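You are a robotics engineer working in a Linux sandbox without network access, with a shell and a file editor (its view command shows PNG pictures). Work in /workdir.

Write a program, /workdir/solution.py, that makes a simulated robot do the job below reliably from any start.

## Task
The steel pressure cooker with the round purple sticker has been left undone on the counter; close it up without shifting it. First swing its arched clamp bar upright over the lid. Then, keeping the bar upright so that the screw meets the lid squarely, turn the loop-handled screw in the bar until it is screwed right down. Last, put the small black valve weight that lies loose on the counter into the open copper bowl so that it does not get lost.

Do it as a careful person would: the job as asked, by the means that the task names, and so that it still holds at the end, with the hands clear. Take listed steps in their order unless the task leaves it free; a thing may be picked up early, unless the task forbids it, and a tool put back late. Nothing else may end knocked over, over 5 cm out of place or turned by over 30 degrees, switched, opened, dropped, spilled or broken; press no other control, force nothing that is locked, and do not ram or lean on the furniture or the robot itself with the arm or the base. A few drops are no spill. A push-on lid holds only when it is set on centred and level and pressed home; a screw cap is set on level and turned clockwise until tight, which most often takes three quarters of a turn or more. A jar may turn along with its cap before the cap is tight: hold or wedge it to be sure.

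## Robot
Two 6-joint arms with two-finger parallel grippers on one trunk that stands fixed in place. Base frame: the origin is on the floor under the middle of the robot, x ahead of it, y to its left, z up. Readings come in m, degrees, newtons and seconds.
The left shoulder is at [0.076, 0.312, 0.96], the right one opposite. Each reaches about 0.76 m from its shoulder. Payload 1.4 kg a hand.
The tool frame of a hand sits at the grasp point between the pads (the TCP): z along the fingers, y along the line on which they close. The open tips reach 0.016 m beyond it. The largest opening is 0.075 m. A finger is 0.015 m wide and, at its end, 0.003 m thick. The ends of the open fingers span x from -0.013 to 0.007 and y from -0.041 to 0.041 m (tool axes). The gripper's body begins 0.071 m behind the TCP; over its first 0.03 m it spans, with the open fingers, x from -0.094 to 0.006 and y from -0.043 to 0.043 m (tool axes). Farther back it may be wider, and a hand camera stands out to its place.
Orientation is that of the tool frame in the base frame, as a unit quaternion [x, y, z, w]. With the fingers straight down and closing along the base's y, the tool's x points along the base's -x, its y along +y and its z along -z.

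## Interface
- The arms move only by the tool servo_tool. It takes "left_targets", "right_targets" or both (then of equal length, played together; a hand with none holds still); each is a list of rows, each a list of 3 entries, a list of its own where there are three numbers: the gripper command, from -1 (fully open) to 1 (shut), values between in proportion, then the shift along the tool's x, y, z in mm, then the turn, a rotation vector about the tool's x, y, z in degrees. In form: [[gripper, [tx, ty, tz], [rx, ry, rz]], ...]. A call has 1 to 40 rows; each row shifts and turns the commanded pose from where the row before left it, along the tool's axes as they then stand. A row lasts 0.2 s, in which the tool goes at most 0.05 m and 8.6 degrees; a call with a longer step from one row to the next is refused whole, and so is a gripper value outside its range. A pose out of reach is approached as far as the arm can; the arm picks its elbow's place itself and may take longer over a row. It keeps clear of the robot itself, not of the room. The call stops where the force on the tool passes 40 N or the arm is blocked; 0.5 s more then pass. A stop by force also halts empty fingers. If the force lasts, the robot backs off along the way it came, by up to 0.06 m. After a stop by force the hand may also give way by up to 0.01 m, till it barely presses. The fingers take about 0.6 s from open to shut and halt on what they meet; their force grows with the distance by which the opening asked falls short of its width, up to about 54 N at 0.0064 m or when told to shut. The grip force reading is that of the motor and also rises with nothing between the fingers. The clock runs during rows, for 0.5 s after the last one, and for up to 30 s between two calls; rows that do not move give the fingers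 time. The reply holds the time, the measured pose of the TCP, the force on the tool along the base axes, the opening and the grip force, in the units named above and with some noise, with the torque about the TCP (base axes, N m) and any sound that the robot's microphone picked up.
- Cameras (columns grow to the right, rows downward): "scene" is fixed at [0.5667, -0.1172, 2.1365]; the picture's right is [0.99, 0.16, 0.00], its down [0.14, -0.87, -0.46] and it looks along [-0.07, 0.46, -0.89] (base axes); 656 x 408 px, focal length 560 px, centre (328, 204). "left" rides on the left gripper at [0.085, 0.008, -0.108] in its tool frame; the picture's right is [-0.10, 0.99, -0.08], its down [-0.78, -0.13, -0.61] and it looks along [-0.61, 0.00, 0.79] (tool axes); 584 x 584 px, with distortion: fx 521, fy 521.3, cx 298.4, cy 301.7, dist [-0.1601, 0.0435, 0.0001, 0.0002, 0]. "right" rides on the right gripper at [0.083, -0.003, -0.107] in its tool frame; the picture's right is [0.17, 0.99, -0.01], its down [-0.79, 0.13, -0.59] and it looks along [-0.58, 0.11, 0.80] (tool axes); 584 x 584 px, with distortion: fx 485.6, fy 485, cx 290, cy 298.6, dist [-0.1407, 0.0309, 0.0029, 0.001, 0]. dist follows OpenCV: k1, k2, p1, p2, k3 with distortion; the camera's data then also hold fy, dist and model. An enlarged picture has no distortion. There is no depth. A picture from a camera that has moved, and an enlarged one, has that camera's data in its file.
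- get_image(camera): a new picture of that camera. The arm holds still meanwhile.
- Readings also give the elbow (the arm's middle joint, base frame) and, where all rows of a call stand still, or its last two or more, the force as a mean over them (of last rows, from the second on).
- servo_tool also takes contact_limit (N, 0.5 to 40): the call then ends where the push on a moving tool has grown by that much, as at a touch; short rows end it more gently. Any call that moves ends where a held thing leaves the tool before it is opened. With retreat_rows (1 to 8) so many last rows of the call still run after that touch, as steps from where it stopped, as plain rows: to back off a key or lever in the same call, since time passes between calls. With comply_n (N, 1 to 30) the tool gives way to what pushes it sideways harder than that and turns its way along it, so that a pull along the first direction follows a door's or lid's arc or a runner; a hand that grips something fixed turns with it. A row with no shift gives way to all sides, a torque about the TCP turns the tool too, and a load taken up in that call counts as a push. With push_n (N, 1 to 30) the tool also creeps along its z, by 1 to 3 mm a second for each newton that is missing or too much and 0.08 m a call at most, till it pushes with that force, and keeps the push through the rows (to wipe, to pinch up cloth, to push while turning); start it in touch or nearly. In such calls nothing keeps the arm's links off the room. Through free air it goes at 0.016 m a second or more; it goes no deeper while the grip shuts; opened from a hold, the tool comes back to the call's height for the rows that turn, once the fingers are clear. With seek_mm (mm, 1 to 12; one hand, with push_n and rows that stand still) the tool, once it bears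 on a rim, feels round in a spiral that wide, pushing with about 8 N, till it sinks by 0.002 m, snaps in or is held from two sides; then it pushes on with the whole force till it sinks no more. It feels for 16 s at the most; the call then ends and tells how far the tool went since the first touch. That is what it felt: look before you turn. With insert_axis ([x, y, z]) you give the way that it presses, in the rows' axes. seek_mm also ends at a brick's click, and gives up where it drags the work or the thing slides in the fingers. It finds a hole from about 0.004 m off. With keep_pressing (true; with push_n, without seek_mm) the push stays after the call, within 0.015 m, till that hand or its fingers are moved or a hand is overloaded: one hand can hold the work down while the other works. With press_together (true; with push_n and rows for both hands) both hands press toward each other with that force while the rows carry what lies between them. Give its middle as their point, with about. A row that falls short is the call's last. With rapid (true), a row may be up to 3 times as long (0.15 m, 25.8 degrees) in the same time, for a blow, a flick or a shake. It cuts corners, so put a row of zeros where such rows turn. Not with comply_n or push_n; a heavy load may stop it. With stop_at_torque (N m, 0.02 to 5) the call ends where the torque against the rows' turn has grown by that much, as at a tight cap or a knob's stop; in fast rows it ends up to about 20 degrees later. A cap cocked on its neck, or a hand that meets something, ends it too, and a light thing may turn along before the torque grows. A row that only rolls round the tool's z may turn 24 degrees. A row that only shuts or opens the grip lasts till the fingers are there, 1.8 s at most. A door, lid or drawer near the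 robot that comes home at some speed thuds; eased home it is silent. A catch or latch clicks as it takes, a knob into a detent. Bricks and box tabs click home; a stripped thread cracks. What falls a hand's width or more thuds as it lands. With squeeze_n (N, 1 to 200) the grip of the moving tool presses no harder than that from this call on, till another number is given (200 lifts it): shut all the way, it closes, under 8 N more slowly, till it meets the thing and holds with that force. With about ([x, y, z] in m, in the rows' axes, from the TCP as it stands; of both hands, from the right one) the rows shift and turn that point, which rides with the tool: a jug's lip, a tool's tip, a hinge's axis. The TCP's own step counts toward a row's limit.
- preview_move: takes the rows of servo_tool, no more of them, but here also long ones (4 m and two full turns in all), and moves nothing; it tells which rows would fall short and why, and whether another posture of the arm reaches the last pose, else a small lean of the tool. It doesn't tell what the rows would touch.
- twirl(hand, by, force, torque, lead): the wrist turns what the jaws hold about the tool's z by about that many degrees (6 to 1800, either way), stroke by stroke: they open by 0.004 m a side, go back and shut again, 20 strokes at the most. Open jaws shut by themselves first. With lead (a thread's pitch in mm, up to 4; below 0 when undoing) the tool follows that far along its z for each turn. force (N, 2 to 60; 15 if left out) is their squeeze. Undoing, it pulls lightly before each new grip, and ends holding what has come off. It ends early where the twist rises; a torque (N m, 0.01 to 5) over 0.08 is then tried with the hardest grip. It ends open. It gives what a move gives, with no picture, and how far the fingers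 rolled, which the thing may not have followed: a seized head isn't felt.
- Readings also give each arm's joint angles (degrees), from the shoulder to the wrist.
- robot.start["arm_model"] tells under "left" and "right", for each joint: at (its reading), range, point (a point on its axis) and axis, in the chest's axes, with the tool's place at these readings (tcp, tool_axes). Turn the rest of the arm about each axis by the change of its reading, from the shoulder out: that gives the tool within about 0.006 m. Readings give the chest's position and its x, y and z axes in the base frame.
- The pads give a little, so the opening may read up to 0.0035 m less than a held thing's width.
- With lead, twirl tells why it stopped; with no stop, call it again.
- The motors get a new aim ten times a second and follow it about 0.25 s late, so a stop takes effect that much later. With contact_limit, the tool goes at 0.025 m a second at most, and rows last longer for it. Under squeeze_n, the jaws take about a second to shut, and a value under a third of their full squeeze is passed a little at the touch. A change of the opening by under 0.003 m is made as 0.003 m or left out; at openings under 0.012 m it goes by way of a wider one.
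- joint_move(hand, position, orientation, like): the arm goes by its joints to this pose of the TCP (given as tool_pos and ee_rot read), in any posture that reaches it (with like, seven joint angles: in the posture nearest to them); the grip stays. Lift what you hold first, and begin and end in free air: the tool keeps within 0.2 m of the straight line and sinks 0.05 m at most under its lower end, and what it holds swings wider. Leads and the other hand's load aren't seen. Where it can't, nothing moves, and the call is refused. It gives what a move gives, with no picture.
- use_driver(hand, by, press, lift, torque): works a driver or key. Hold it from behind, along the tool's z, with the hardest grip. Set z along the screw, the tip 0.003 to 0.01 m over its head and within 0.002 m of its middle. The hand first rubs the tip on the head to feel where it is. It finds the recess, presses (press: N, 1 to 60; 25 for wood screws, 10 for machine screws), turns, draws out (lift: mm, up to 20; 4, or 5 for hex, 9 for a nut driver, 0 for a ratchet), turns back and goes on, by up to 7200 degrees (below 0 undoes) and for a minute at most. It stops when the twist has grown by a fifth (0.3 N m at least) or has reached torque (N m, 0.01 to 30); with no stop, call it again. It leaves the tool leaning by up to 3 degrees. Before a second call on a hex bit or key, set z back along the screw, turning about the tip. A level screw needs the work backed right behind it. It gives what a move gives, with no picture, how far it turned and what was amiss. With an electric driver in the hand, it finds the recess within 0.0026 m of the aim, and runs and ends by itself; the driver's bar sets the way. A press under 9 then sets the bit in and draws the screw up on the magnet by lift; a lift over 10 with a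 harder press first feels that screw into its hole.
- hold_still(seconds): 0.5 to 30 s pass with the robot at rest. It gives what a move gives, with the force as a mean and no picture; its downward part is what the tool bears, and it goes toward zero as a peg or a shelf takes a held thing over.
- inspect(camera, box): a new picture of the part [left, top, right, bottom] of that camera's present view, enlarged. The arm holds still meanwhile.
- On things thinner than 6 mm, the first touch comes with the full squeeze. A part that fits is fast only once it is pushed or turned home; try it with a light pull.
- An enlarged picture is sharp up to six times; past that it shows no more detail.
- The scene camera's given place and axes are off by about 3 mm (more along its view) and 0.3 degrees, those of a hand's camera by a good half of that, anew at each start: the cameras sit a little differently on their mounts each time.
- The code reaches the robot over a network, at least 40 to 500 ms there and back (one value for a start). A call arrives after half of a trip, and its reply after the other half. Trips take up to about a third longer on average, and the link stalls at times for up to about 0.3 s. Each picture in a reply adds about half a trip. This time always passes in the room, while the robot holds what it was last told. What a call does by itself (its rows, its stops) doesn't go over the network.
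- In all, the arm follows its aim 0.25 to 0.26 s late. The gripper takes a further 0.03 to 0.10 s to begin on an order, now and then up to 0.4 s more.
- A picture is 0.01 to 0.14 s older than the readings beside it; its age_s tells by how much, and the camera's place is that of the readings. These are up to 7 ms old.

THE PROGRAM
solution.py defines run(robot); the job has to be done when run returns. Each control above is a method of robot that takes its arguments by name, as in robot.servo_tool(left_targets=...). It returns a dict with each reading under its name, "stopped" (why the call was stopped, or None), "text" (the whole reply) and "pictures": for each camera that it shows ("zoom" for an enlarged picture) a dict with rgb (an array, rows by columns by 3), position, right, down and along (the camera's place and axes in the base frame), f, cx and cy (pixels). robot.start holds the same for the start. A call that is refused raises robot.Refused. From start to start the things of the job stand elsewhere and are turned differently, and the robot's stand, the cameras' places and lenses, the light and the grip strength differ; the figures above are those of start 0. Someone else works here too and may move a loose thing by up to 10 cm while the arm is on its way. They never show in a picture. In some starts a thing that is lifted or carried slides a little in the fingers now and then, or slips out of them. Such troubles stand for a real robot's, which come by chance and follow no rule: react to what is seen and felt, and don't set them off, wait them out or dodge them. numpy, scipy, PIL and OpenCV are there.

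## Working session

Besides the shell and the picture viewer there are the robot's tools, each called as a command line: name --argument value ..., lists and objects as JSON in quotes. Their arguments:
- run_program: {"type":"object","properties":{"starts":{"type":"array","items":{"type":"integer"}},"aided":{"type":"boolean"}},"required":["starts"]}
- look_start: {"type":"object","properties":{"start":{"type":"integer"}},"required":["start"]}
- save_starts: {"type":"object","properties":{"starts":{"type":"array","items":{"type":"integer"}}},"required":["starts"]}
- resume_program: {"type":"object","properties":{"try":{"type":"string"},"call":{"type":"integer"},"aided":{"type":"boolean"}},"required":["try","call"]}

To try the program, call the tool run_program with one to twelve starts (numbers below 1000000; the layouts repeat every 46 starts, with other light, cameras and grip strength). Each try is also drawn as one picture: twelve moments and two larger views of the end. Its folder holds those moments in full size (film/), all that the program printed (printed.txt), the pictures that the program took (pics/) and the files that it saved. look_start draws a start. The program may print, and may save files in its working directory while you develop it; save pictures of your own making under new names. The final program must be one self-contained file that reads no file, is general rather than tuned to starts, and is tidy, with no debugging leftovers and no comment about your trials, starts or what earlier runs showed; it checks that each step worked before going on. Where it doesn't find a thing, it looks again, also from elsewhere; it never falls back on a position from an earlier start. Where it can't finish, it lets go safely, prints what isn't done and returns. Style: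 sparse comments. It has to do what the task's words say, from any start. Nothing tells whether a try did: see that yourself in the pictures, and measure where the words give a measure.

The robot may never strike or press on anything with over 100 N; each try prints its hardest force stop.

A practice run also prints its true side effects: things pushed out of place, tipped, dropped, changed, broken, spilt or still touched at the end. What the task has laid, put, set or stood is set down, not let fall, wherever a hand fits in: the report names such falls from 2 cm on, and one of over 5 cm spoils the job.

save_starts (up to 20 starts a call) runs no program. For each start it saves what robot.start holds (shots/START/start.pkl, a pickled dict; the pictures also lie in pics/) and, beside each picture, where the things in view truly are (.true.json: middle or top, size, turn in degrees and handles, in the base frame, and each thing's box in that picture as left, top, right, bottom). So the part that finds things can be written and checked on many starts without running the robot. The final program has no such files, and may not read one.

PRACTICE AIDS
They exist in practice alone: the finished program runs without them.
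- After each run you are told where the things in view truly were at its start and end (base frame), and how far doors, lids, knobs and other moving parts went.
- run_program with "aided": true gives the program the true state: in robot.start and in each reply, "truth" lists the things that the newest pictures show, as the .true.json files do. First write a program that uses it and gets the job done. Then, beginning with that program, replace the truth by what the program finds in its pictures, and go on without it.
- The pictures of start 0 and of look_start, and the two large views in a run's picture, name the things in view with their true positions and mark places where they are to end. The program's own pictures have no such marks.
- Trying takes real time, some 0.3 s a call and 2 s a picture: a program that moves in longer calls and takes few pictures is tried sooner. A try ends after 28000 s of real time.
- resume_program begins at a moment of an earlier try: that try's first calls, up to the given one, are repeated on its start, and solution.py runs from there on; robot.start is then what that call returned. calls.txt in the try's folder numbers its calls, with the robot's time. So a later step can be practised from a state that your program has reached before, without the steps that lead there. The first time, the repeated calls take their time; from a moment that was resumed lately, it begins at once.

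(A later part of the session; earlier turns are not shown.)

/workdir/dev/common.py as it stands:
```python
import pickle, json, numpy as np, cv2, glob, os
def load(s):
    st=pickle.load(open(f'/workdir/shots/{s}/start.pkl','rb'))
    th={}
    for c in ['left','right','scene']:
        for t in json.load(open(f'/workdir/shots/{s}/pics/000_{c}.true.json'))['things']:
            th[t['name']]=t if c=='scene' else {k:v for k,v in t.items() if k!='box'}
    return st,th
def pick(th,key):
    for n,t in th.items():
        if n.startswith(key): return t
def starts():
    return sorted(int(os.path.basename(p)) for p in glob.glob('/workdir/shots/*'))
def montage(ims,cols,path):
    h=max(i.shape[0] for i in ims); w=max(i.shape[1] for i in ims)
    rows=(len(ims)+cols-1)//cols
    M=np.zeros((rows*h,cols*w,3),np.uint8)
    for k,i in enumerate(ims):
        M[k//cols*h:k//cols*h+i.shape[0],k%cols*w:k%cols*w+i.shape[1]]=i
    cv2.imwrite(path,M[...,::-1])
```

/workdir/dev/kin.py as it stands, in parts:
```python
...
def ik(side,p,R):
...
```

View /workdir/tmp/a.png

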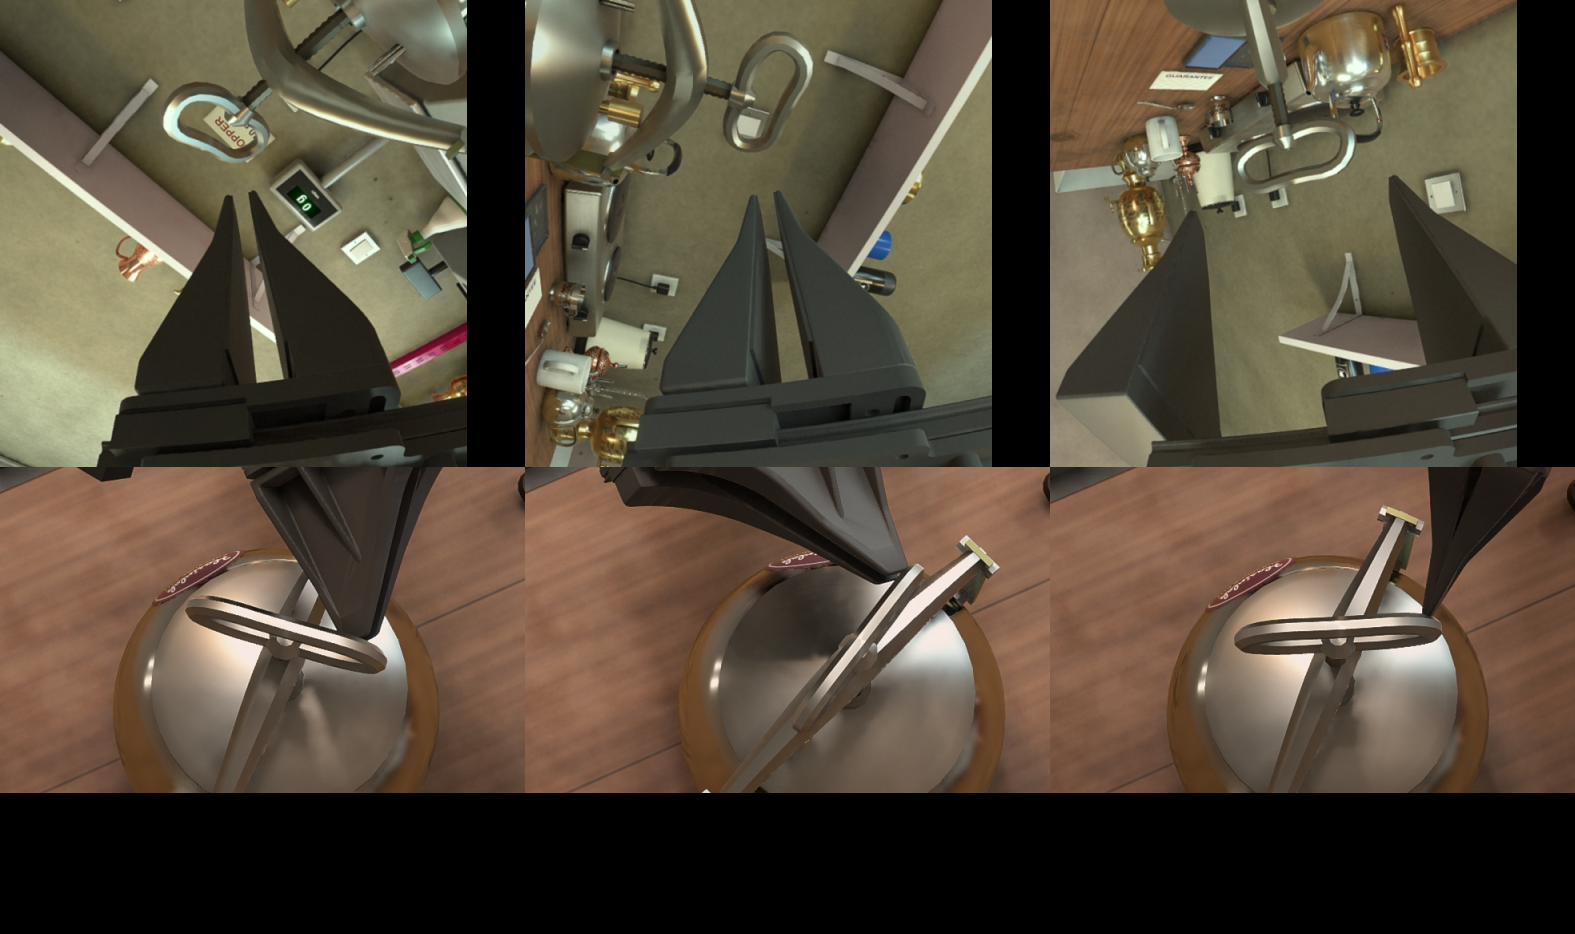

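```bash
cd /workdir/dev; mkdir -p src; cat > src/a_geom.py <<'E'
"""Close the pressure cooker and put its valve weight into the copper bowl."""
from itertools import product

import cv2
import numpy as np
from scipy.spatial.transform import Rotation

X, Y, UP = np.eye(3)
SIDES = {"left": 1, "right": -1}


class Failed(Exception):
    pass


# ---------------------------------------------------------------- geometry

def unit(v):
    v = np.asarray(v, float)
    return v / np.maximum(np.linalg.norm(v, axis=-1, keepdims=True), 1e-12)


def length(v):
    return np.linalg.norm(v, axis=-1)


def turn(axis, degrees):
    return Rotation.from_rotvec(axis * np.radians(degrees)).as_matrix()


def heading(degrees):
    a = np.radians(degrees)
    return np.stack([np.cos(a), np.sin(a), np.zeros_like(a)], -1)


def bearing(v):
    return np.degrees(np.arctan2(v[1], v[0]))


def wrap(angle, period=360):
    return (angle + period / 2) % period - period / 2


def attitude(yaw, pitch, roll=0):
    """Tool axes for fingers that point along yaw and dip by pitch."""
    return turn(UP, yaw) @ turn(Y, 90 + pitch) @ turn(UP, roll)


def resample(points, spacing):
    points = np.asarray(points, float)
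    run = np.r_[0, np.cumsum(length(np.diff(points[:, :3], axis=0)))]
    at = np.linspace(0, run[-1], max(2, int(run[-1] / spacing) + 1))
    return np.column_stack([np.interp(at, run, column) for column in points.T])


E
cat > src/b_arm.py <<'E'
# ---------------------------------------------------------------- arms

JOINT_LOW = np.array([-148, -88, 2, -88, 2, -118])
JOINT_HIGH = np.array([173, 118, 175, 88, 178, 118])
UPPER_ARM, FOREARM, WRIST_LINK, ELBOW_CRANK = 0.264, 0.2522, 0.074, 13.76
WRIST_TO_TCP = np.array([0.044, 0, 0.1663])
TIP = np.array([0.001, 0, 0.016])
MAX_GAP = 0.075


def arm_root(side):
    return np.array([0.06, 0.3 * SIDES[side], 0.96])


def solve_arm(side, pos, axes):
    """Joint angles for a tool pose, and the reach that is left over."""
    sign = SIDES[side]
    wrist = pos - axes @ WRIST_TO_TCP - arm_root(side)
    swing = bearing(wrist)
    ahead, across, fingers = heading(swing), heading(swing + 90), axes[:, 2]
    dip = np.arctan2(fingers @ ahead, fingers[2]) % (2 * np.pi)
    yaw = np.degrees(np.arcsin(np.clip(fingers @ across, -1, 1)))
    unrolled = ahead * np.cos(dip) - UP * np.sin(dip)
    roll = np.degrees(np.arctan2(-unrolled @ axes[:, 1], unrolled @ axes[:, 0]))
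    out = wrist @ ahead - 0.02 - WRIST_LINK * np.sin(dip)
    high = wrist[2] - WRIST_LINK * np.cos(dip)
    span = np.hypot(out, high)
    bend = np.arccos(np.clip((span**2 - UPPER_ARM**2 - FOREARM**2) / (2 * UPPER_ARM * FOREARM), -1, 1))
    shoulder = np.degrees(np.arctan2(out, high)
                          - np.arctan2(FOREARM * np.sin(bend), UPPER_ARM + FOREARM * np.cos(bend)))
    elbow = np.degrees(bend) + ELBOW_CRANK
    joints = [-sign * swing, shoulder, elbow, np.degrees(dip) - shoulder - elbow, 90 + sign * yaw, -sign * roll]
    return np.array(joints), UPPER_ARM + FOREARM - span


def reachable(side, poses, spare=0.004, margin=4):
    for pos, axes in poses:
        joints, left_over = solve_arm(side, pos, axes)
        if left_over < spare or np.any(joints < JOINT_LOW + margin) or np.any(joints > JOINT_HIGH - margin):
            return False
    return True


def hand_points(gap):
    """Points on the fingers, and on the gripper's body and camera, in tool axes."""
    edges = [[(0.006, 0, 0.016), (0.007, 0, -0.07)],
             [(0.006, 0.003, 0.016), (0.007, 0.008, 0), (0.007, 0.017, -0.03), (0.007, 0.036, -0.066)],
             [(-0.004, 0, 0.016), (-0.04, 0, -0.04), (-0.09, 0, -0.064)],
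             [(-0.004, 0.003, 0.016), (-0.04, 0.015, -0.04), (-0.09, 0.015, -0.064)]]
    finger = np.vstack([resample(edge, 0.005) for edge in edges]) + Y * gap / 2
    body = list(product(np.linspace(-0.094, 0.006, 6), np.linspace(-0.045, 0.045, 6), (-0.071, -0.1)))
    barrel = [(-0.044, 0, z) + 0.032 * heading(a) for a in range(0, 360, 45) for z in (-0.13, -0.165, -0.2)]
    camera = np.array(list(product((-0.012, 0, 0.012), repeat=3))) @ turn(Y, 38) + (0.093, 0, -0.118)
    stalk = resample([(0, 0, -0.12), (0.08, 0, -0.12)], 0.015)
    return np.vstack([finger, finger * (1, -1, 1)]), np.vstack([body, barrel, camera, stalk])


class Arm:
    """Tracks one arm's commanded pose (aim) beside its readings."""

    def __init__(self, robot, side):
        self.robot, self.side, self.root = robot, side, arm_root(side)
        self.read(robot.start)
        self.aim, self.aim_axes, self.grip = self.pos, self.axes, -1.0

    def read(self, reply):
        self.pos = np.array(reply[f"{self.side}_tool_pos"])
        self.axes = Rotation.from_quat(reply[f"{self.side}_ee_rot"]).as_matrix()
        self.gap = reply[f"{self.side}_finger_gap"]

    def send(self, rows, **options):
        reply = self.robot.servo_tool(**{f"{self.side}_targets": rows}, **options)
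        self.read(reply)
        if reply["stopped"]:
            self.aim, self.aim_axes = self.pos, self.axes
        return not reply["stopped"]

    def follow(self, poses, step=0.03, angle=8, **options):
        rows, pos, axes = [], self.aim, self.aim_axes
        for next_pos, next_axes in poses:
            shift, spin = next_pos - pos, Rotation.from_matrix(axes.T @ next_axes).as_rotvec(degrees=True)
            count = int(np.ceil(max(length(shift) / step, length(spin) / angle, 1)))
            for i in range(count):
                now = axes @ Rotation.from_rotvec(spin * i / count, degrees=True).as_matrix()
                rows.append([self.grip, (shift @ now * 1000 / count).tolist(), (spin / count).tolist()])
            pos, axes = next_pos, next_axes
        self.aim, self.aim_axes = pos, axes
        return all(self.send(rows[i:i + 40], **options) for i in range(0, len(rows), 40))

    def go(self, pos, axes=None, **options):
        return self.follow([(pos, self.aim_axes if axes is None else axes)], **options)

    def settle(self, pos, tolerance=0.0025, tries=3):
        """Lead the aim until the soft joints have brought the tool to pos."""
        for _ in range(tries):
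            error = pos - self.pos
            if length(error) < tolerance:
                break
            self.go(pos + np.clip(self.aim + 0.8 * error - pos, -0.014, 0.014), step=0.004)

    def jaws(self, gap, **options):
        self.grip = float(1 - 2 * gap / MAX_GAP)
        self.send([[self.grip, [0, 0, 0], [0, 0, 0]]] * 2, **options)

    def swing(self):
        return bearing(self.aim - self.aim_axes @ WRIST_TO_TCP - self.root)

    def tucked(self, swing):
        return self.root + 0.22 * heading(swing) + 0.3 * UP, attitude(swing, 25)

    def rise(self):
        """Draw a hand that hangs down back from the counter, then lift it."""
        swing = self.swing()
        back = max(0, (self.aim - self.root) @ heading(swing) - 0.22)
        self.follow([(self.aim - back * heading(swing) + 0.02 * UP, self.aim_axes), self.tucked(swing)])


E
cat > src/e_cooker.py <<'E'
# ---------------------------------------------------------------- closing the cooker

PUSH_GAP = 0.006
PUSH_RADIUS = 0.034


def working_yaw(side, cooker):
    """The fingers' heading for turning the screw, and how awkward it is for this arm."""
    to_loop = cooker.point(0, LOOP_HEIGHT, 0) - arm_root(side)
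    freedom = np.interp(length(to_loop), [0.55, 0.65, 0.72], [35, 20, 0])
    skew = wrap(cooker.yaw + 180 - bearing(to_loop))
    offset = np.clip(skew - np.clip(skew, 25, 50), -freedom, freedom)
    skew -= offset
    cost = max(0, 15 - skew) + 0.5 * max(0, skew - 55) + 1200 * max(0, length(to_loop) - 0.71) + 30 * length(to_loop)
    return bearing(to_loop) + offset, cost


def swing_pose(cooker, tilt, loop, slant):
    """The fingers hold the loop's boss flat, slant degrees off the screw's axis."""
    axes = cooker.frame(tilt) @ attitude(loop, 90 - slant)
    return cooker.point(0, BOSS_HEIGHT + cooker.lift, tilt) - 0.005 * axes[:, 2], axes


def plan_swing(side, cooker):
    straight = bearing(cooker.hinge - arm_root(side)) - cooker.yaw
    body = hand_points(0.04)[1]
    options = []
    for first, slant, yaw, pitch in product((cooker.loop, cooker.loop + 180), range(-30, 91, 15),
                                            range(-45, 46, 9), range(36, -19, -6)):
        twist = wrap(straight + yaw - first)
        if twist < 35:
            cost = abs(twist) + 0.5 * abs(90 - pitch - slant) + 0.02 * yaw**2 + 0.01 * slant**2 * (slant < 0)
            options.append((cost, first, twist, slant, 90 - pitch))
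    for spare, margin in ((0.012, 14), (0.004, 4)):
        for _, first, twist, slant, last_slant in sorted(options):
            def pose(f):
                return swing_pose(cooker, cooker.tilt * (1 - f), first + f * twist, slant + f * (last_slant - slant))

            if not reachable(side, [pose(1), pose(0)], spare, margin):
                continue
            path = [pose(f) for f in np.linspace(0, 1, 15)]
            poses = [(path[0][0] - 0.09 * path[0][1][:, 2], path[0][1])] + path
            if reachable(side, poses, spare, margin) and all(
                    cooker.clearance(pos + body @ axes.T) > 0.014 for pos, axes in poses):
                return path
    raise Failed("the clamp bar is out of reach")


def stroke_points(start, end, radius):
    """Fingertip path (ahead, left) that pushes the loop's end clockwise; 0 degrees is nearest the robot."""
    def behind(angle):
        if angle < -20:
            return np.array([np.interp(angle, [-50, -20], [-0.015, -0.94 * radius]),
                             radius * (np.radians(angle + 20) * 1.3 - 0.34)])
        return radius * np.array([-np.cos(np.radians(angle)), np.sin(np.radians(angle))])

    return [behind(angle) for angle in np.linspace(start, end, int((end - start) / 8) + 2)]


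def plan_push_axes(side, cooker, yaw):
    centre = cooker.point(0, LOOP_HEIGHT + cooker.lift, 0)
    flat = turn(UP, yaw)[:, :2]
    tips = [centre + flat @ p for p in stroke_points(-70, 145, PUSH_RADIUS * cooker.scale)[::-3]]
    body = hand_points(PUSH_GAP)[1]
    for spare, pitches in ((0.012, range(12, -9, -4)), (0.004, range(0, -25, -3)), (-0.01, range(-15, -25, -3))):
        for pitch, roll in product(pitches, (-60, -90)):
            axes = attitude(yaw, pitch, roll) @ turn(Y, -15)
            poses = [(tip - axes @ TIP, axes) for tip in tips]
            if reachable(side, poses, spare) and all(
                    cooker.clearance(pos - cooker.lift * UP + body @ axes.T, 0) > 0.01 for pos, _ in poses):
                return axes
    raise Failed("the screw is out of reach")


E
cat > src/d_tmp.py <<'E'
LOOP_HEIGHT, BOSS_HEIGHT = 0.1574, 0.143
class Cooker:
    def __init__(s,hinge,yaw,scale,tilt,loop,lift):
        s.hinge,s.yaw,s.scale,s.tilt,s.loop,s.lift=hinge,yaw,scale,tilt,loop,lift
        s.counter=hinge[2]-0.092*scale
    def frame(s,tilt): return turn(UP,s.yaw)@turn(Y,tilt)
    def point(s,a,h,tilt): return s.hinge+s.scale*s.frame(tilt)@[0,a,h]
    def clearance(s,P,tilt=None):
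        q=(P-s.hinge)/s.scale
        r=length(q[:,:2])
        pot=np.maximum(r-np.interp(q[:,2],[0,0.04],[0.08,0.064]),q[:,2]-np.interp(r,[0.04,0.064],[0.085,0.055]))
        d=min(pot.min()*s.scale,P[:,2].min()-s.counter)
        if tilt is not None:
            bar=resample([(0,.088,0),(0,.088,.078),(0,.04,.103),(0,0,.114),(0,-.04,.103),(0,-.088,.078),(0,-.088,0)],0.01)@s.frame(tilt).T
            d=min(d,length(q[:,None]-bar).min()-0.01)
        return d
def true_cooker(y,sc):
    piv=np.array(y['pivot']); lift=0.0141*sc['now']/1023
    S=length(np.array(sc['centre'])-piv)/(LOOP_HEIGHT+lift)
    return Cooker(piv,bearing(y['axis'])-90,S,y['now'],(43+sc['now']-1023)%180,lift)
E
cat > t_plan.py <<'E'
from common import *
import time
exec(''.join(open('src/'+f).read() for f in ('a_geom.py','b_arm.py','d_tmp.py','e_cooker.py')))
for s in range(46):
    st,th=load(s); c=true_cooker(pick(th,'yoke'),pick(th,'clamp screw')); t=time.time()
    side=min(SIDES,key=lambda k:working_yaw(k,c)[1]); yaw=working_yaw(side,c)[0]
    path=plan_swing(side,c); R=plan_push_axes(side,c,yaw)
    def desc(R,t):
        M=c.frame(t).T@R; return bearing(M[:,1])-90,np.degrees(np.arctan2(-M[2,0],-M[2,2]))
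    a,b=desc(path[0][1],70),desc(path[-1][1],0); Q=R@turn(Y,15)
    print(s,side[0],'skew %d'%wrap(c.yaw+180-yaw),'twist %d slant %d->%d'%(wrap(b[0]-a[0]),a[1],b[1]),'p0 %d'%np.degrees(-np.arcsin(path[0][1][2,2])),'push %d %d'%(np.degrees(-np.arcsin(Q[2,2])),np.degrees(np.arctan2(Q[2,1],-Q[2,0]))),solve_arm(side,*path[0])[0].astype(int),'%.1f'%(time.time()-t))
E
python3 t_plan.py | sed 's/  */ /g'
```

```text
0 l skew 27 twist -43 slant 15->90 p0 8 push 11 -59 [ 25 9 100 -3 149 55] 0.1
1 l skew 50 twist 26 slant 60->60 p0 49 push 11 -59 [ 13 12 92 37 106 -74] 0.0Traceback (most recent call last):
  File "/workdir/dev/t_plan.py", line 7, in <module>
    path=plan_swing(side,c); R=plan_push_axes(side,c,yaw)
  File "<string>", line 238, in plan_swing
Failed: the clamp bar is out of reach
```

```bash
cd /workdir/dev; cat > /tmp/d.py <<'E'
from common import *
exec(''.join(open('src/'+f).read() for f in ('a_geom.py','b_arm.py','d_tmp.py','e_cooker.py')))
st,th=load(2); c=true_cooker(pick(th,'yoke'),pick(th,'clamp screw'))
print(c.yaw,c.loop,[working_yaw(k,c) for k in SIDES])
for side in SIDES:
  for t,l,s in ((70,223,0),(0,180,90)):
    p=swing_pose(c,t,l,s); print(solve_arm(side,*p), c.clearance(p[0]+hand_points(.04)[1]@p[1].T))
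import kin
p=swing_pose(c,70,223,0)
print(kin.ik('left',*p))
E
PYTHONPATH=. python3 /tmp/d.py
```

```text
Traceback (most recent call last):
  File "/tmp/d.py", line 1, in <module>
    from common import *
  File "/workdir/dev/common.py", line 1, in <module>
    import pickle, json, numpy as np, cv2, glob, os
ModuleNotFoundError: No module named 'cv2'
```

```bash
cd /workdir/dev; cp /tmp/d.py d.py; python3 d.py
```

```text
-148.05524722379658 43.09999999999991 [(np.float64(-18.09559373175849), np.float64(21.008909188863846)), (np.float64(27.29027547613725), np.float64(44.64212089901564))]
(array([ 48.07318123,  68.26515036,  13.76      ,  72.50884098,
       157.73897228, 105.76955769]), np.float64(-0.014420712232254385)) 0.10024487846194341
(array([ 3.72218293e+01,  7.01749375e+01,  1.37600000e+01,  6.06506255e+00,
        1.59166582e+02, -3.89502320e-14]), np.float64(-0.028169392972802854)) 0.04438788706791893
(array([ 28.1478667 ,  19.70998779, 105.80846623, -15.47795696,
        86.43240011, -44.30029252]), np.float64(0.15767385493656066)) 0.10024487846194341
(array([ 2.58044973e+01,  4.59989173e+01,  5.74818310e+01, -1.34807483e+01,
        8.38597445e+01,  1.73606527e-15]), np.float64(0.03709954997866932)) 0.04438788706791893
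(array([ 48.07318123,  68.26515036,  13.76      ,  72.50884098,
       157.73897228, 105.76955769]), np.float64(-0.014420712232254496))
```

```bash
cd /workdir/dev; python3 - <<'E'
s=open('src/e_cooker.py').read()
a=s.index('def plan_swing'); b=s.index('def stroke_points')
s=s[:a]+'''def plan_swing(side, cooker):
    """The cheapest path that lifts the bar by its loop, with its cost."""
    straight = bearing(cooker.hinge - arm_root(side)) - cooker.yaw
    body = hand_points(0.04)[1]

    def usable(poses):
        return reachable(side, poses, spare, margin) and all(
            cooker.clearance(pos + body @ axes.T) > 0.014 for pos, axes in poses)

    for spare, margin, penalty in ((0.012, 10, 0), (0.004, 4, 40)):
        starts = [(cooker.loop + end + skew, slant, skew)
                  for end, skew, slant in product((0, 180), range(-24, 25, 12), range(-45, 91, 15))]
        ends = [(straight + yaw, slant, yaw) for yaw, slant in product(range(-45, 46, 5), range(55, 111, 5))]
        starts = [s for s in starts if usable([swing_pose(cooker, cooker.tilt, *s[:2])])]
        ends = [e for e in ends if usable([swing_pose(cooker, 0, *e[:2])])]
        options = []
        for (loop, slant, skew), (last_loop, last_slant, yaw) in product(starts, ends):
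            twist = wrap(last_loop - loop)
            if twist + skew < 35:
                cost = abs(twist) + 2 * abs(skew) + 0.5 * abs(last_slant - slant) + 0.02 * yaw**2
                options.append((cost + penalty, loop, twist, slant, last_slant - slant))
        for cost, loop, twist, slant, slip in sorted(options)[:300]:
            path = [swing_pose(cooker, cooker.tilt * (1 - f), loop + f * twist, slant + f * slip)
                    for f in np.linspace(0, 1, 15)]
            if usable([backed_off(path[0], 0.09)] + path):
                return cost, path
    return np.inf, None


'''+s[b:]
open('src/e_cooker.py','w').write(s)
s=open('src/a_geom.py').read()
s=s.replace('def resample','''def backed_off(pose, distance):
    return pose[0] - distance * pose[1][:, 2], pose[1]


def resample''')
open('src/a_geom.py','w').write(s)
E
cat > t_plan.py <<'E'
from common import *
import time
exec(''.join(open('src/'+f).read() for f in ('a_geom.py','b_arm.py','d_tmp.py','e_cooker.py')))
for s in range(46):
    st,th=load(s); c=true_cooker(pick(th,'yoke'),pick(th,'clamp screw')); t=time.time()
    side=min(SIDES,key=lambda k:working_yaw(k,c)[1]); yaw=working_yaw(side,c)[0]
    R=plan_push_axes(side,c,yaw);Q=R@turn(Y,15)
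    def desc(R,t):
        M=c.frame(t).T@R; return bearing(M[:,1])-90,np.degrees(np.arctan2(-M[2,0],-M[2,2]))
    o=''
    for k in SIDES:
        cost,path=plan_swing(k,c)
        if path:
            a,b=desc(path[0][1],70),desc(path[-1][1],0); o+=' |%s c%d sk%d tw%d sl%d>%d'%(k[0],cost,wrap(a[0]-43,180),wrap(b[0]-a[0]),a[1],b[1])
    print(s,side[0],'skew%d'%wrap(c.yaw+180-yaw),'p%d r%d'%(np.degrees(-np.arcsin(Q[2,2])),np.degrees(np.arctan2(Q[2,1],-Q[2,0]))),o)
E
python3 t_plan.py
```

```text
0 l skew27 p11 r-59  |l c95 sk0 tw-55 sl15>85
1 l skew50 p11 r-59  |l c63 sk0 tw31 sl60>60
2 l skew50 p12 r-59  |r c63 sk0 tw-27 sl29>85
3 r skew29 p11 r-59  |l c69 sk24 tw6 sl90>95 |r c82 sk0 tw-47 sl15>60
4 r skew-37 p11 r-59  |l c60 sk0 tw-21 sl29>100 |r c37 sk12 tw0 sl45>70
5 l skew25 p11 r-59  |l c76 sk0 tw-52 sl29>70 |r c22 sk0 tw0 sl15>54
6 r skew25 p11 r-59  |l c38 sk0 tw25 sl75>75 |r c72 sk0 tw-40 sl15>54
7 l skew25 p11 r-59  |l c84 sk0 tw-48 sl29>85 |r c32 sk0 tw-3 sl29>80
8 r skew17 p11 r-59  |l c116 sk0 tw-74 sl-15>60 |r c33 sk0 tw0 sl15>54
9 l skew36 p11 r-59  |l c102 sk0 tw-59 sl-15>54
10 l skew-3 p8 r-59  |l c56 sk0 tw-22 sl29>90 |r c37 sk0 tw0 sl29>95
11 l skew50 p11 r-59  |l c59 sk0 tw34 sl75>75
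12 r skew17 p12 r-59  |l c76 sk12 tw22 sl90>100 |r c75 sk0 tw-35 sl30>84
13 l skew1 p-14 r-89  |r c26 sk0 tw1 sl45>95
14 l skew16 p11 r-59  |l c68 sk0 tw-35 sl29>80 |r c25 sk0 tw0 sl29>80
15 l skew52 p0 r-89 
16 r skew10 p11 r-59  |r c36 sk0 tw-6 sl45>80
17 l skew17 p11 r-59  |l c78 sk0 tw-40 sl29>90 |r c20 sk0 tw0 sl29>65
18 r skew25 p11 r-59  |l c64 sk0 tw32 sl90>90 |r c66 sk0 tw-33 sl15>65
19 r skew-15 p8 r-59  |l c113 sk0 tw-70 sl15>100 |r c42 sk0 tw-4 sl29>90
20 l skew45 p11 r-59 
21 l skew24 p11 r-59  |l c85 sk0 tw-42 sl29>90 |r c31 sk0 tw-2 sl29>80
22 r skew-3 p11 r-59  |r c19 sk0 tw0 sl45>75
23 r skew-11 p8 r-59  |r c46 sk0 tw-8 sl29>90
24 l skew-8 p0 r-59  |l c49 sk0 tw-20 sl45>95
25 l skew25 p11 r-59  |l c78 sk0 tw-45 sl29>80 |r c27 sk0 tw0 sl29>75
26 l skew45 p11 r-59  |l c132 sk-11 tw-61 sl0>85 |r c57 sk0 tw-22 sl30>90
27 l skew23 p4 r-59  |l c84 sk0 tw-49 sl29>90 |r c36 sk0 tw-1 sl29>95
28 l skew27 p11 r-59  |l c88 sk0 tw-45 sl0>60
29 l skew-11 p11 r-59  |l c41 sk0 tw-11 sl29>80 |r c48 sk12 tw2 sl45>85
30 l skew73 p8 r-59  |l c73 sk24 tw10 sl90>95 |r c94 sk0 tw-57 sl29>100
31 r skew35 p11 r-59  |l c37 sk12 tw0 sl90>90 |r c101 sk0 tw-54 sl-15>54
32 r skew-57 p11 r-59  |l c38 sk0 tw-6 sl29>90 |r c52 sk24 tw0 sl60>65
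33 r skew-34 p11 r-59  |r c95 sk24 tw2 sl45>54
34 l skew25 p11 r-59  |l c82 sk0 tw-42 sl0>54
35 l skew37 p11 r-59  |l c107 sk0 tw-65 sl0>75
36 r skew-1 p11 r-59  |l c120 sk-11 tw-48 sl15>95 |r c39 sk0 tw-1 sl29>80
37 l skew28 p-12 r-59  |l c142 sk0 tw-66 sl29>100
38 l skew-17 p-4 r-59  |l c42 sk0 tw-10 sl45>100 |r c50 sk24 tw2 sl75>75
39 r skew-38 p11 r-59  |l c57 sk0 tw-20 sl29>100 |r c58 sk24 tw2 sl45>60
40 l skew62 p8 r-59  |r c80 sk0 tw-37 sl29>100
41 l skew50 p11 r-59  |l c63 sk0 tw31 sl75>75
42 l skew-6 p3 r-59  |l c46 sk0 tw-8 sl45>95
43 l skew50 p11 r-59  |l c78 sk12 tw22 sl90>90
44 l skew-26 p-14 r-89 
45 l skew19 p0 r-59  |l c84 sk0 tw-47 sl29>95 |r c29 sk0 tw0 sl29>84
```

```bash
cd /workdir/dev; cat > d.py <<'E'
from common import *
exec(''.join(open('src/'+f).read() for f in ('a_geom.py','b_arm.py','d_tmp.py','e_cooker.py')))
body=hand_points(.04)[1]
for s in (15,20,44):
    st,th=load(s); c=true_cooker(pick(th,'yoke'),pick(th,'clamp screw'))
    print(s,'straight',(bearing(c.hinge-arm_root('left'))-c.yaw)%360)
    for sl in range(-60,121,15):
        row=''
        for t in (70,35,0):
            for l in range(0,271,10):
                p=swing_pose(c,t,l,sl); q,e=solve_arm('left',*p)
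                bad=np.where((q<JOINT_LOW+4)|(q>JOINT_HIGH-4))[0]
                row+='.' if e<0.004 else str(bad[0]+1) if len(bad) else 'c' if c.clearance(p[0]+body@p[1].T)<0.014 else '#'
            row+=' '
        print('%4d'%sl,row)
E
python3 d.py
```

```text
15 straight 125.88734983367117
 -60 4.......................#### 6..........................6 ............................ 
 -45 4......................##### ............................ ............................ 
 -30 4.......................###6 ............................ ............................ 
 -15 6.......................#666 ............................ ............................ 
   0 ............................ ............................ ............................ 
  15 ............................ ............................ ............................ 
  30 .......############......... ............................ ............................ 
  45 ......##########c44......... ............................ ............................ 
  60 ......#########4444......... ...........#######.......... ............................ 
  75 ......########44444......... .........#########.......... ............................ 
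  90 ......#######44444.......... ........##########.......... ............##.............. 
 105 ......cccccc444444.......... .......ccccccccc44.......... .........cccccccc........... 
 120 ......ccccc444444........... .......cccccc44444.......... .........ccccccccc.......... 
20 straight 134.83041183859808
 -60 44444...............4####### 644.....................##66 6..........................6 
 -45 44444..............4######## 6#4.....................4#66 ............................ 
 -30 444444............44#######6 64.......................#66 ............................ 
 -15 55444444........444######666 4.........................44 ............................ 
   0 #######################66666 ............................ ............................ 
  15 ##################5444444444 ............................ ............................ 
  30 4################44444444444 .........#########.......... ............................ 
  45 44#############4444444444... .......#############........ ............................ 
  60 .44###########4444444444.... ......4############44....... ............................ 
  75 ..4##########44444444444.... ......############4444...... .........##########......... 
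  90 ..44########44444444444..... ......4#########444444...... .......5############5....... 
 105 ...446ccccc444444444444..... .......ccccccc444444444..... .......4cccccccccccc4....... 
 120 ....444654444444444444...... ......44444444444444444..... ......4444cccccccc4444...... 
44 straight 206.01726891838317
 -60 44444666####................ 66666666.................... ............................ 
 -45 44666666#####............... 66666666.................... ............................ 
 -30 66666666#######............. 666666...................... ............................ 
 -15 66666666#########........... ............................ ............................ 
   0 666666666################### ............................ ............................ 
  15 6666666666################## ............................ ............................ 
  30 .........66################# ............................ ............................ 
  45 ............44444cccc####### ...................###...... ............................ 
  60 ..............44444444###### ................#########... ............................ 
  75 ...............444444444#### ...............############. ............................ 
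  90 ................444444444### ................###########. ............................ 
 105 ..................4444444444 .................4444cccccc. ....................cc...... 
 120 .....................4444... .................444444444.. ...................ccccc.... 
```

```bash
cd /workdir/dev; python3 - <<'E'
s=open('src/e_cooker.py').read()
a=s.index('def swing_pose'); b=s.index('def stroke_points')
s=s[:a]+'''def swing_pose(cooker, height, tilt, way, slant):
    """The fingers hold the screw at this height, coming from the given way, slant degrees off its axis."""
    axes = cooker.frame(tilt) @ attitude(way, 90 - slant)
    return cooker.point(0, height, tilt) - 0.005 * axes[:, 2], axes


def swing_options(side, cooker, usable):
    """Holds on the boss (in the loop's plane) and on the spindle (across it), cheapest first."""
    straight = bearing(cooker.hinge - arm_root(side)) - cooker.yaw
    options = []
    for on_boss in (True, False):
        height = BOSS_HEIGHT + cooker.lift - (0 if on_boss else 0.019)
        ways = cooker.loop + np.array([0, 180]) + (0 if on_boss else 90)
        slants = range(-30, 91, 10) if on_boss else range(60, 101, 10)
        starts = [s for s in product(ways, range(-36, 37, 12), slants)
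                  if usable([swing_pose(cooker, height, cooker.tilt, s[0] + s[1], s[2])])]
        ends = [e for e in product(range(-45, 46, 5), range(60, 111, 3))
                if usable([swing_pose(cooker, height, 0, straight + e[0], e[1])])]
        for (way, skew, slant), (yaw, last_slant) in product(starts, ends):
            twist, slip = wrap(straight + yaw - way - skew), last_slant - slant
            cost = abs(twist) + 0.5 * abs(slip) + 0.02 * yaw**2
            if on_boss and skew + twist < 30:
                cost += 0.1 * skew**2
            elif not on_boss and abs(skew + twist) < 40:
                cost += 0.02 * (skew**2 + (skew + twist)**2 + (slant - 90)**2)
            else:
                continue
            options.append((cost, height, way + skew, twist, slant, slip))
    return sorted(options)


def plan_swing(side, cooker):
    body = hand_points(0.04)[1]
    for spare, margin, room, penalty in ((0.012, 10, 0.016, 0), (0.003, 4, 0.007, 40)):
        def usable(poses):
            return reachable(side, poses, spare, margin) and all(
                cooker.clearance(pos + body @ axes.T) > room for pos, axes in poses)

        for cost, height, way, twist, slant, slip in swing_options(side, cooker, usable)[:300]:
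            path = [swing_pose(cooker, height, cooker.tilt * (1 - f), way + f * twist, slant + f * slip)
                    for f in np.linspace(0, 1, 15)]
            if usable([backed_off(path[0], 0.08)] + path):
                return cost + penalty, path
    return np.inf, None


'''+s[b:]
open('src/e_cooker.py','w').write(s)
E
sed -i "s/wrap(a\[0\]-43,180)/wrap(a[0]-43-45,180)+45/; s/    print(s,side.*/    print(s,o,'%.1f'%(time.time()-t))/" t_plan.py; python3 t_plan.py
```

```text
0  |l c52 sk78 tw11 sl60>84 0.5
1  |l c52 sk54 tw12 sl80>81 0.4
2  |l c51 sk66 tw5 sl60>75 |r c64 sk0 tw-32 sl29>84 0.4
3  |l c30 sk66 tw0 sl80>84 |r c75 sk54 tw33 sl70>69 0.3
4  |l c56 sk0 tw-21 sl40>102 |r c30 sk12 tw0 sl40>69 0.4
5  |l c76 sk0 tw-47 sl29>72 |r c22 sk0 tw0 sl20>60 0.4
6  |l c38 sk0 tw25 sl90>90 |r c72 sk0 tw-40 sl20>60 0.4
7  |l c74 sk66 tw25 sl60>84 |r c33 sk0 tw-3 sl29>81 0.3
8  |l c73 sk54 tw21 sl60>60 |r c38 sk0 tw0 sl9>60 0.4
9  1.3
10  |l c51 sk0 tw-12 sl40>93 |r c31 sk0 tw0 sl40>93 0.3
11  |l c26 sk66 tw3 sl80>81 0.4
12  |l c36 sk66 tw3 sl70>81 |r c75 sk0 tw-45 sl30>81 0.4
13  |l c108 sk0 tw-34 sl40>105 |r c29 sk0 tw1 sl40>96 0.4
14  |l c68 sk0 tw-30 sl29>81 |r c24 sk0 tw0 sl29>78 0.3
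15  |l c26 sk66 tw6 sl90>90 0.4
16  |r c37 sk0 tw-6 sl40>78 0.4
17  |l c78 sk0 tw-45 sl29>87 |r c20 sk0 tw0 sl29>66 0.3
18  |l c46 sk66 tw1 sl60>69 |r c59 sk0 tw-33 sl29>65 0.6
19  |l c56 sk78 tw11 sl60>99 |r c37 sk0 tw-9 sl40>87 0.3
20  |l c67 sk78 tw3 sl60>60 1.0
21  |l c77 sk66 tw26 sl60>87 |r c30 sk0 tw-2 sl29>78 0.4
22  |r c22 sk0 tw0 sl40>75 0.5
23  |r c41 sk0 tw-8 sl40>90 0.5
24  |l c52 sk0 tw-10 sl40>99 |r c75 sk12 tw3 sl70>105 0.5
25  |l c76 sk54 tw35 sl80>81 |r c27 sk0 tw0 sl29>75 0.4
26  |l c59 sk54 tw22 sl80>81 |r c57 sk0 tw-22 sl30>90 0.5
27  |l c67 sk66 tw29 sl70>90 |r c30 sk0 tw-1 sl40>93 0.3
28  |l c71 sk54 tw35 sl80>81 0.6
29  |l c41 sk0 tw-1 sl29>84 |r c35 sk12 tw2 sl50>84 0.4
30  |l c25 sk66 tw3 sl90>90 |r c62 sk78 tw14 sl60>99 0.4
31  |l c27 sk12 tw0 sl90>90 |r c96 sk0 tw-54 sl0>60 0.7
32  |l c37 sk0 tw-1 sl29>93 |r c43 sk78 tw-3 sl90>90 0.4
33  |r c55 sk66 tw0 sl90>90 0.4
34  |l c79 sk0 tw-42 sl9>60 0.5
35  |l c43 sk66 tw18 sl70>72 0.5
36  |l c53 sk66 tw18 sl70>90 |r c33 sk0 tw-6 sl40>78 0.3
37  |l c69 sk78 tw25 sl60>99 0.4
38  |l c44 sk0 tw-10 sl40>99 |r c47 sk66 tw0 sl90>90 0.4
39  |l c57 sk0 tw-20 sl29>99 |r c27 sk12 tw0 sl40>60 0.3
40  |l c38 sk66 tw3 sl70>84 |r c79 sk0 tw-42 sl29>96 0.4
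41  |l c32 sk66 tw0 sl70>69 0.5
42  |l c48 sk0 tw-13 sl40>93 0.4
43  |l c26 sk66 tw3 sl80>81 0.5
44  |l c74 sk0 tw-2 sl50>105 0.5
45  |l c83 sk0 tw-42 sl29>96 |r c22 sk0 tw0 sl40>81 0.4
```

```bash
cd /workdir/dev; python3 - <<'E'
s=open('src/e_cooker.py').read()
s=s.replace('''                  if usable([swing_pose(cooker, height, cooker.tilt, s[0] + s[1], s[2])])]''','''                  if usable(approach(swing_pose(cooker, height, cooker.tilt, s[0] + s[1], s[2])))]''')
s=s.replace("if usable([backed_off(path[0], 0.08)] + path):","if usable(path):").replace("[:300]","[:600]")
s=s.replace('def swing_options','''def approach(pose):
    return [pose, backed_off(pose, 0.075)]


def swing_options''')
open('src/e_cooker.py','w').write(s)
E
cat > src/z_aided.py <<'E'
import pickle
def thing(r,key):
    for t in r.get('truth',[]):
        if t['name'].startswith(key): return t
def proj(cam,P):
    d=np.asarray(P,float)-cam['position']; z=d@cam['along']
    return np.stack([cam['cx']+cam['f']*(d@cam['right'])/z, cam['cy']+cam.get('fy',cam['f'])*(d@cam['down'])/z],-1)
class Spy:
    def __init__(s,robot):
        s.r=robot; s.start=robot.start; s.Refused=robot.Refused; s.th={}; s.pics=[]; s.tag=''; s.note(robot.start); s.c0=s.cooker()
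    def note(s,r):
        for k in ('yoke','clamp screw','pressure cooker valve','copper'):
            if thing(r,k): s.th[k]=thing(r,k)
        if 'left_tool_pos' in r: s.reading={k:v for k,v in r.items() if k.endswith(('tool_pos','ee_rot','gap'))}
        for k,p in r.get('pictures',{}).items(): s.pics.append(dict(tag=s.tag,name=k,cam=p,truth=dict(s.th),reading=s.reading))
    def __getattr__(s,n):
        def f(**kw):
            r=getattr(s.r,n)(**kw); s.note(r)
            if r.get('stopped'): print('STOP',r['stopped'])
            return r
        return f
    def cooker(s): return true_cooker(s.th['yoke'],s.th['clamp screw'])
    def txt(s):
        c=s.cooker(); return '%.0f/%.0f/%.0fmm/%.0f'%(c.tilt,s.th['clamp screw']['now'],length(c.hinge-s.c0.hinge)*1000,wrap(c.yaw-s.c0.yaw))
def zoom(robot,P,r):
    cam=robot.start['pictures']['scene']
    u,v=proj(cam,P);k=r*cam['f']/((np.array(P)-cam['position'])@cam['along'])
    return robot.inspect(camera='scene',box=[int(max(0,u-k)),int(max(0,v-k)),int(min(656,u+k)),int(min(408,v+k))])
def run(robot):
    robot=Spy(robot)
    try: work(robot)
    finally: pickle.dump(robot.pics,open('data.pkl','wb'))
def work(robot):
    c=robot.cooker(); arms={k:Arm(robot,k) for k in SIDES}
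    robot.tag='cooker'; zoom(robot,c.point(0,0.05,70),0.15)
    robot.tag='weight'; zoom(robot,robot.th['pressure cooker valve']['centre'],0.06)
    robot.tag='bowl'; zoom(robot,robot.th['copper']['centre'],0.1)
    plans={k:plan_swing(k,c) for k in SIDES}; side=min(SIDES,key=lambda k:plans[k][0]); path=plans[side][1]; A=arms[side]
    for a in arms.values(): a.rise()
    boss=length(path[0][0]-c.hinge)/c.scale>0.148
    A.jaws(0.06 if boss else 0.028)
    pre=backed_off(path[0],0.075)
    A.follow([(pre[0]+UP*0.05,pre[1]),pre]); robot.tag='pre'; robot.get_image(camera=side)
    A.settle(pre[0]); off=A.aim-pre[0]
    mid=backed_off(path[0],0.035); A.go(mid[0]+off,step=0.008); A.settle(mid[0]); robot.tag='mid'; robot.get_image(camera=side)
    A.go(path[0][0]+A.aim-mid[0],step=0.006); A.settle(path[0][0]); print(side,'boss' if boss else 'spindle','at',robot.txt(),end=' ')
    A.jaws(0,squeeze_n=5); print('grip',A.gap,robot.txt()); robot.tag='grip'; robot.get_image(camera=side)
    for i in range(1,15,2):
        A.follow(path[i:i+2],step=0.007,angle=4); print(robot.txt(),end=' ')
    A.settle(path[-1][0]); print('set',robot.txt(),A.gap,end=' ')
    A.jaws(0.04 if boss else 0.028,squeeze_n=200); A.go(A.aim-0.09*A.aim_axes[:,2],step=0.01); print('off',robot.txt())
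    c=robot.cooker()
    if c.tilt>20: return
    side=min(SIDES,key=lambda k:working_yaw(k,c)[1]); yaw=working_yaw(side,c)[0]
    if arms[side] is not A: A.go(*A.tucked(0)); A=arms[side]
    A.jaws(PUSH_GAP); R=plan_push_axes(side,c,yaw); F=turn(UP,yaw)[:,:2]
    print('turn',side,'skew %d'%wrap(c.yaw+180-yaw))
    for k in range(10):
        c=robot.cooker(); C=c.point(0,LOOP_HEIGHT+c.lift,0); rad=PUSH_RADIUS*c.scale
        def at(p): return C+F@p-R@TIP,R
        A.go(*at([-0.075,0])); robot.tag='turn'; robot.get_image(camera=side); zoom(robot,c.point(0,0.1,0),0.115)
        left=robot.th['clamp screw']['now']
        if left<4 or c.tilt>20: break
        phi=(yaw+180-c.yaw-c.loop+55)%180-55
        end=min(140,phi+left-8)
        pts=stroke_points(phi-25,end,rad)
        A.follow([at([-0.07,pts[0][1]]),at(pts[0])],step=0.012)
        n=len(pts); print('\n%d:'%phi,end=' ')
        for part in np.array_split(np.arange(n),min(n,3)):
            A.follow([at(pts[i]) for i in part],step=0.007); print(robot.txt(),end=' ')
        back=stroke_points(end-25,end,rad+0.004)[0]
        A.follow([at(back),at([-0.07,back[1]+0.003])],step=0.012)
    print('\nEND',robot.txt())
E
cat src/{a_geom,b_arm,d_tmp,e_cooker,z_aided}.py > ../solution.py
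```

```text
(no output)
```

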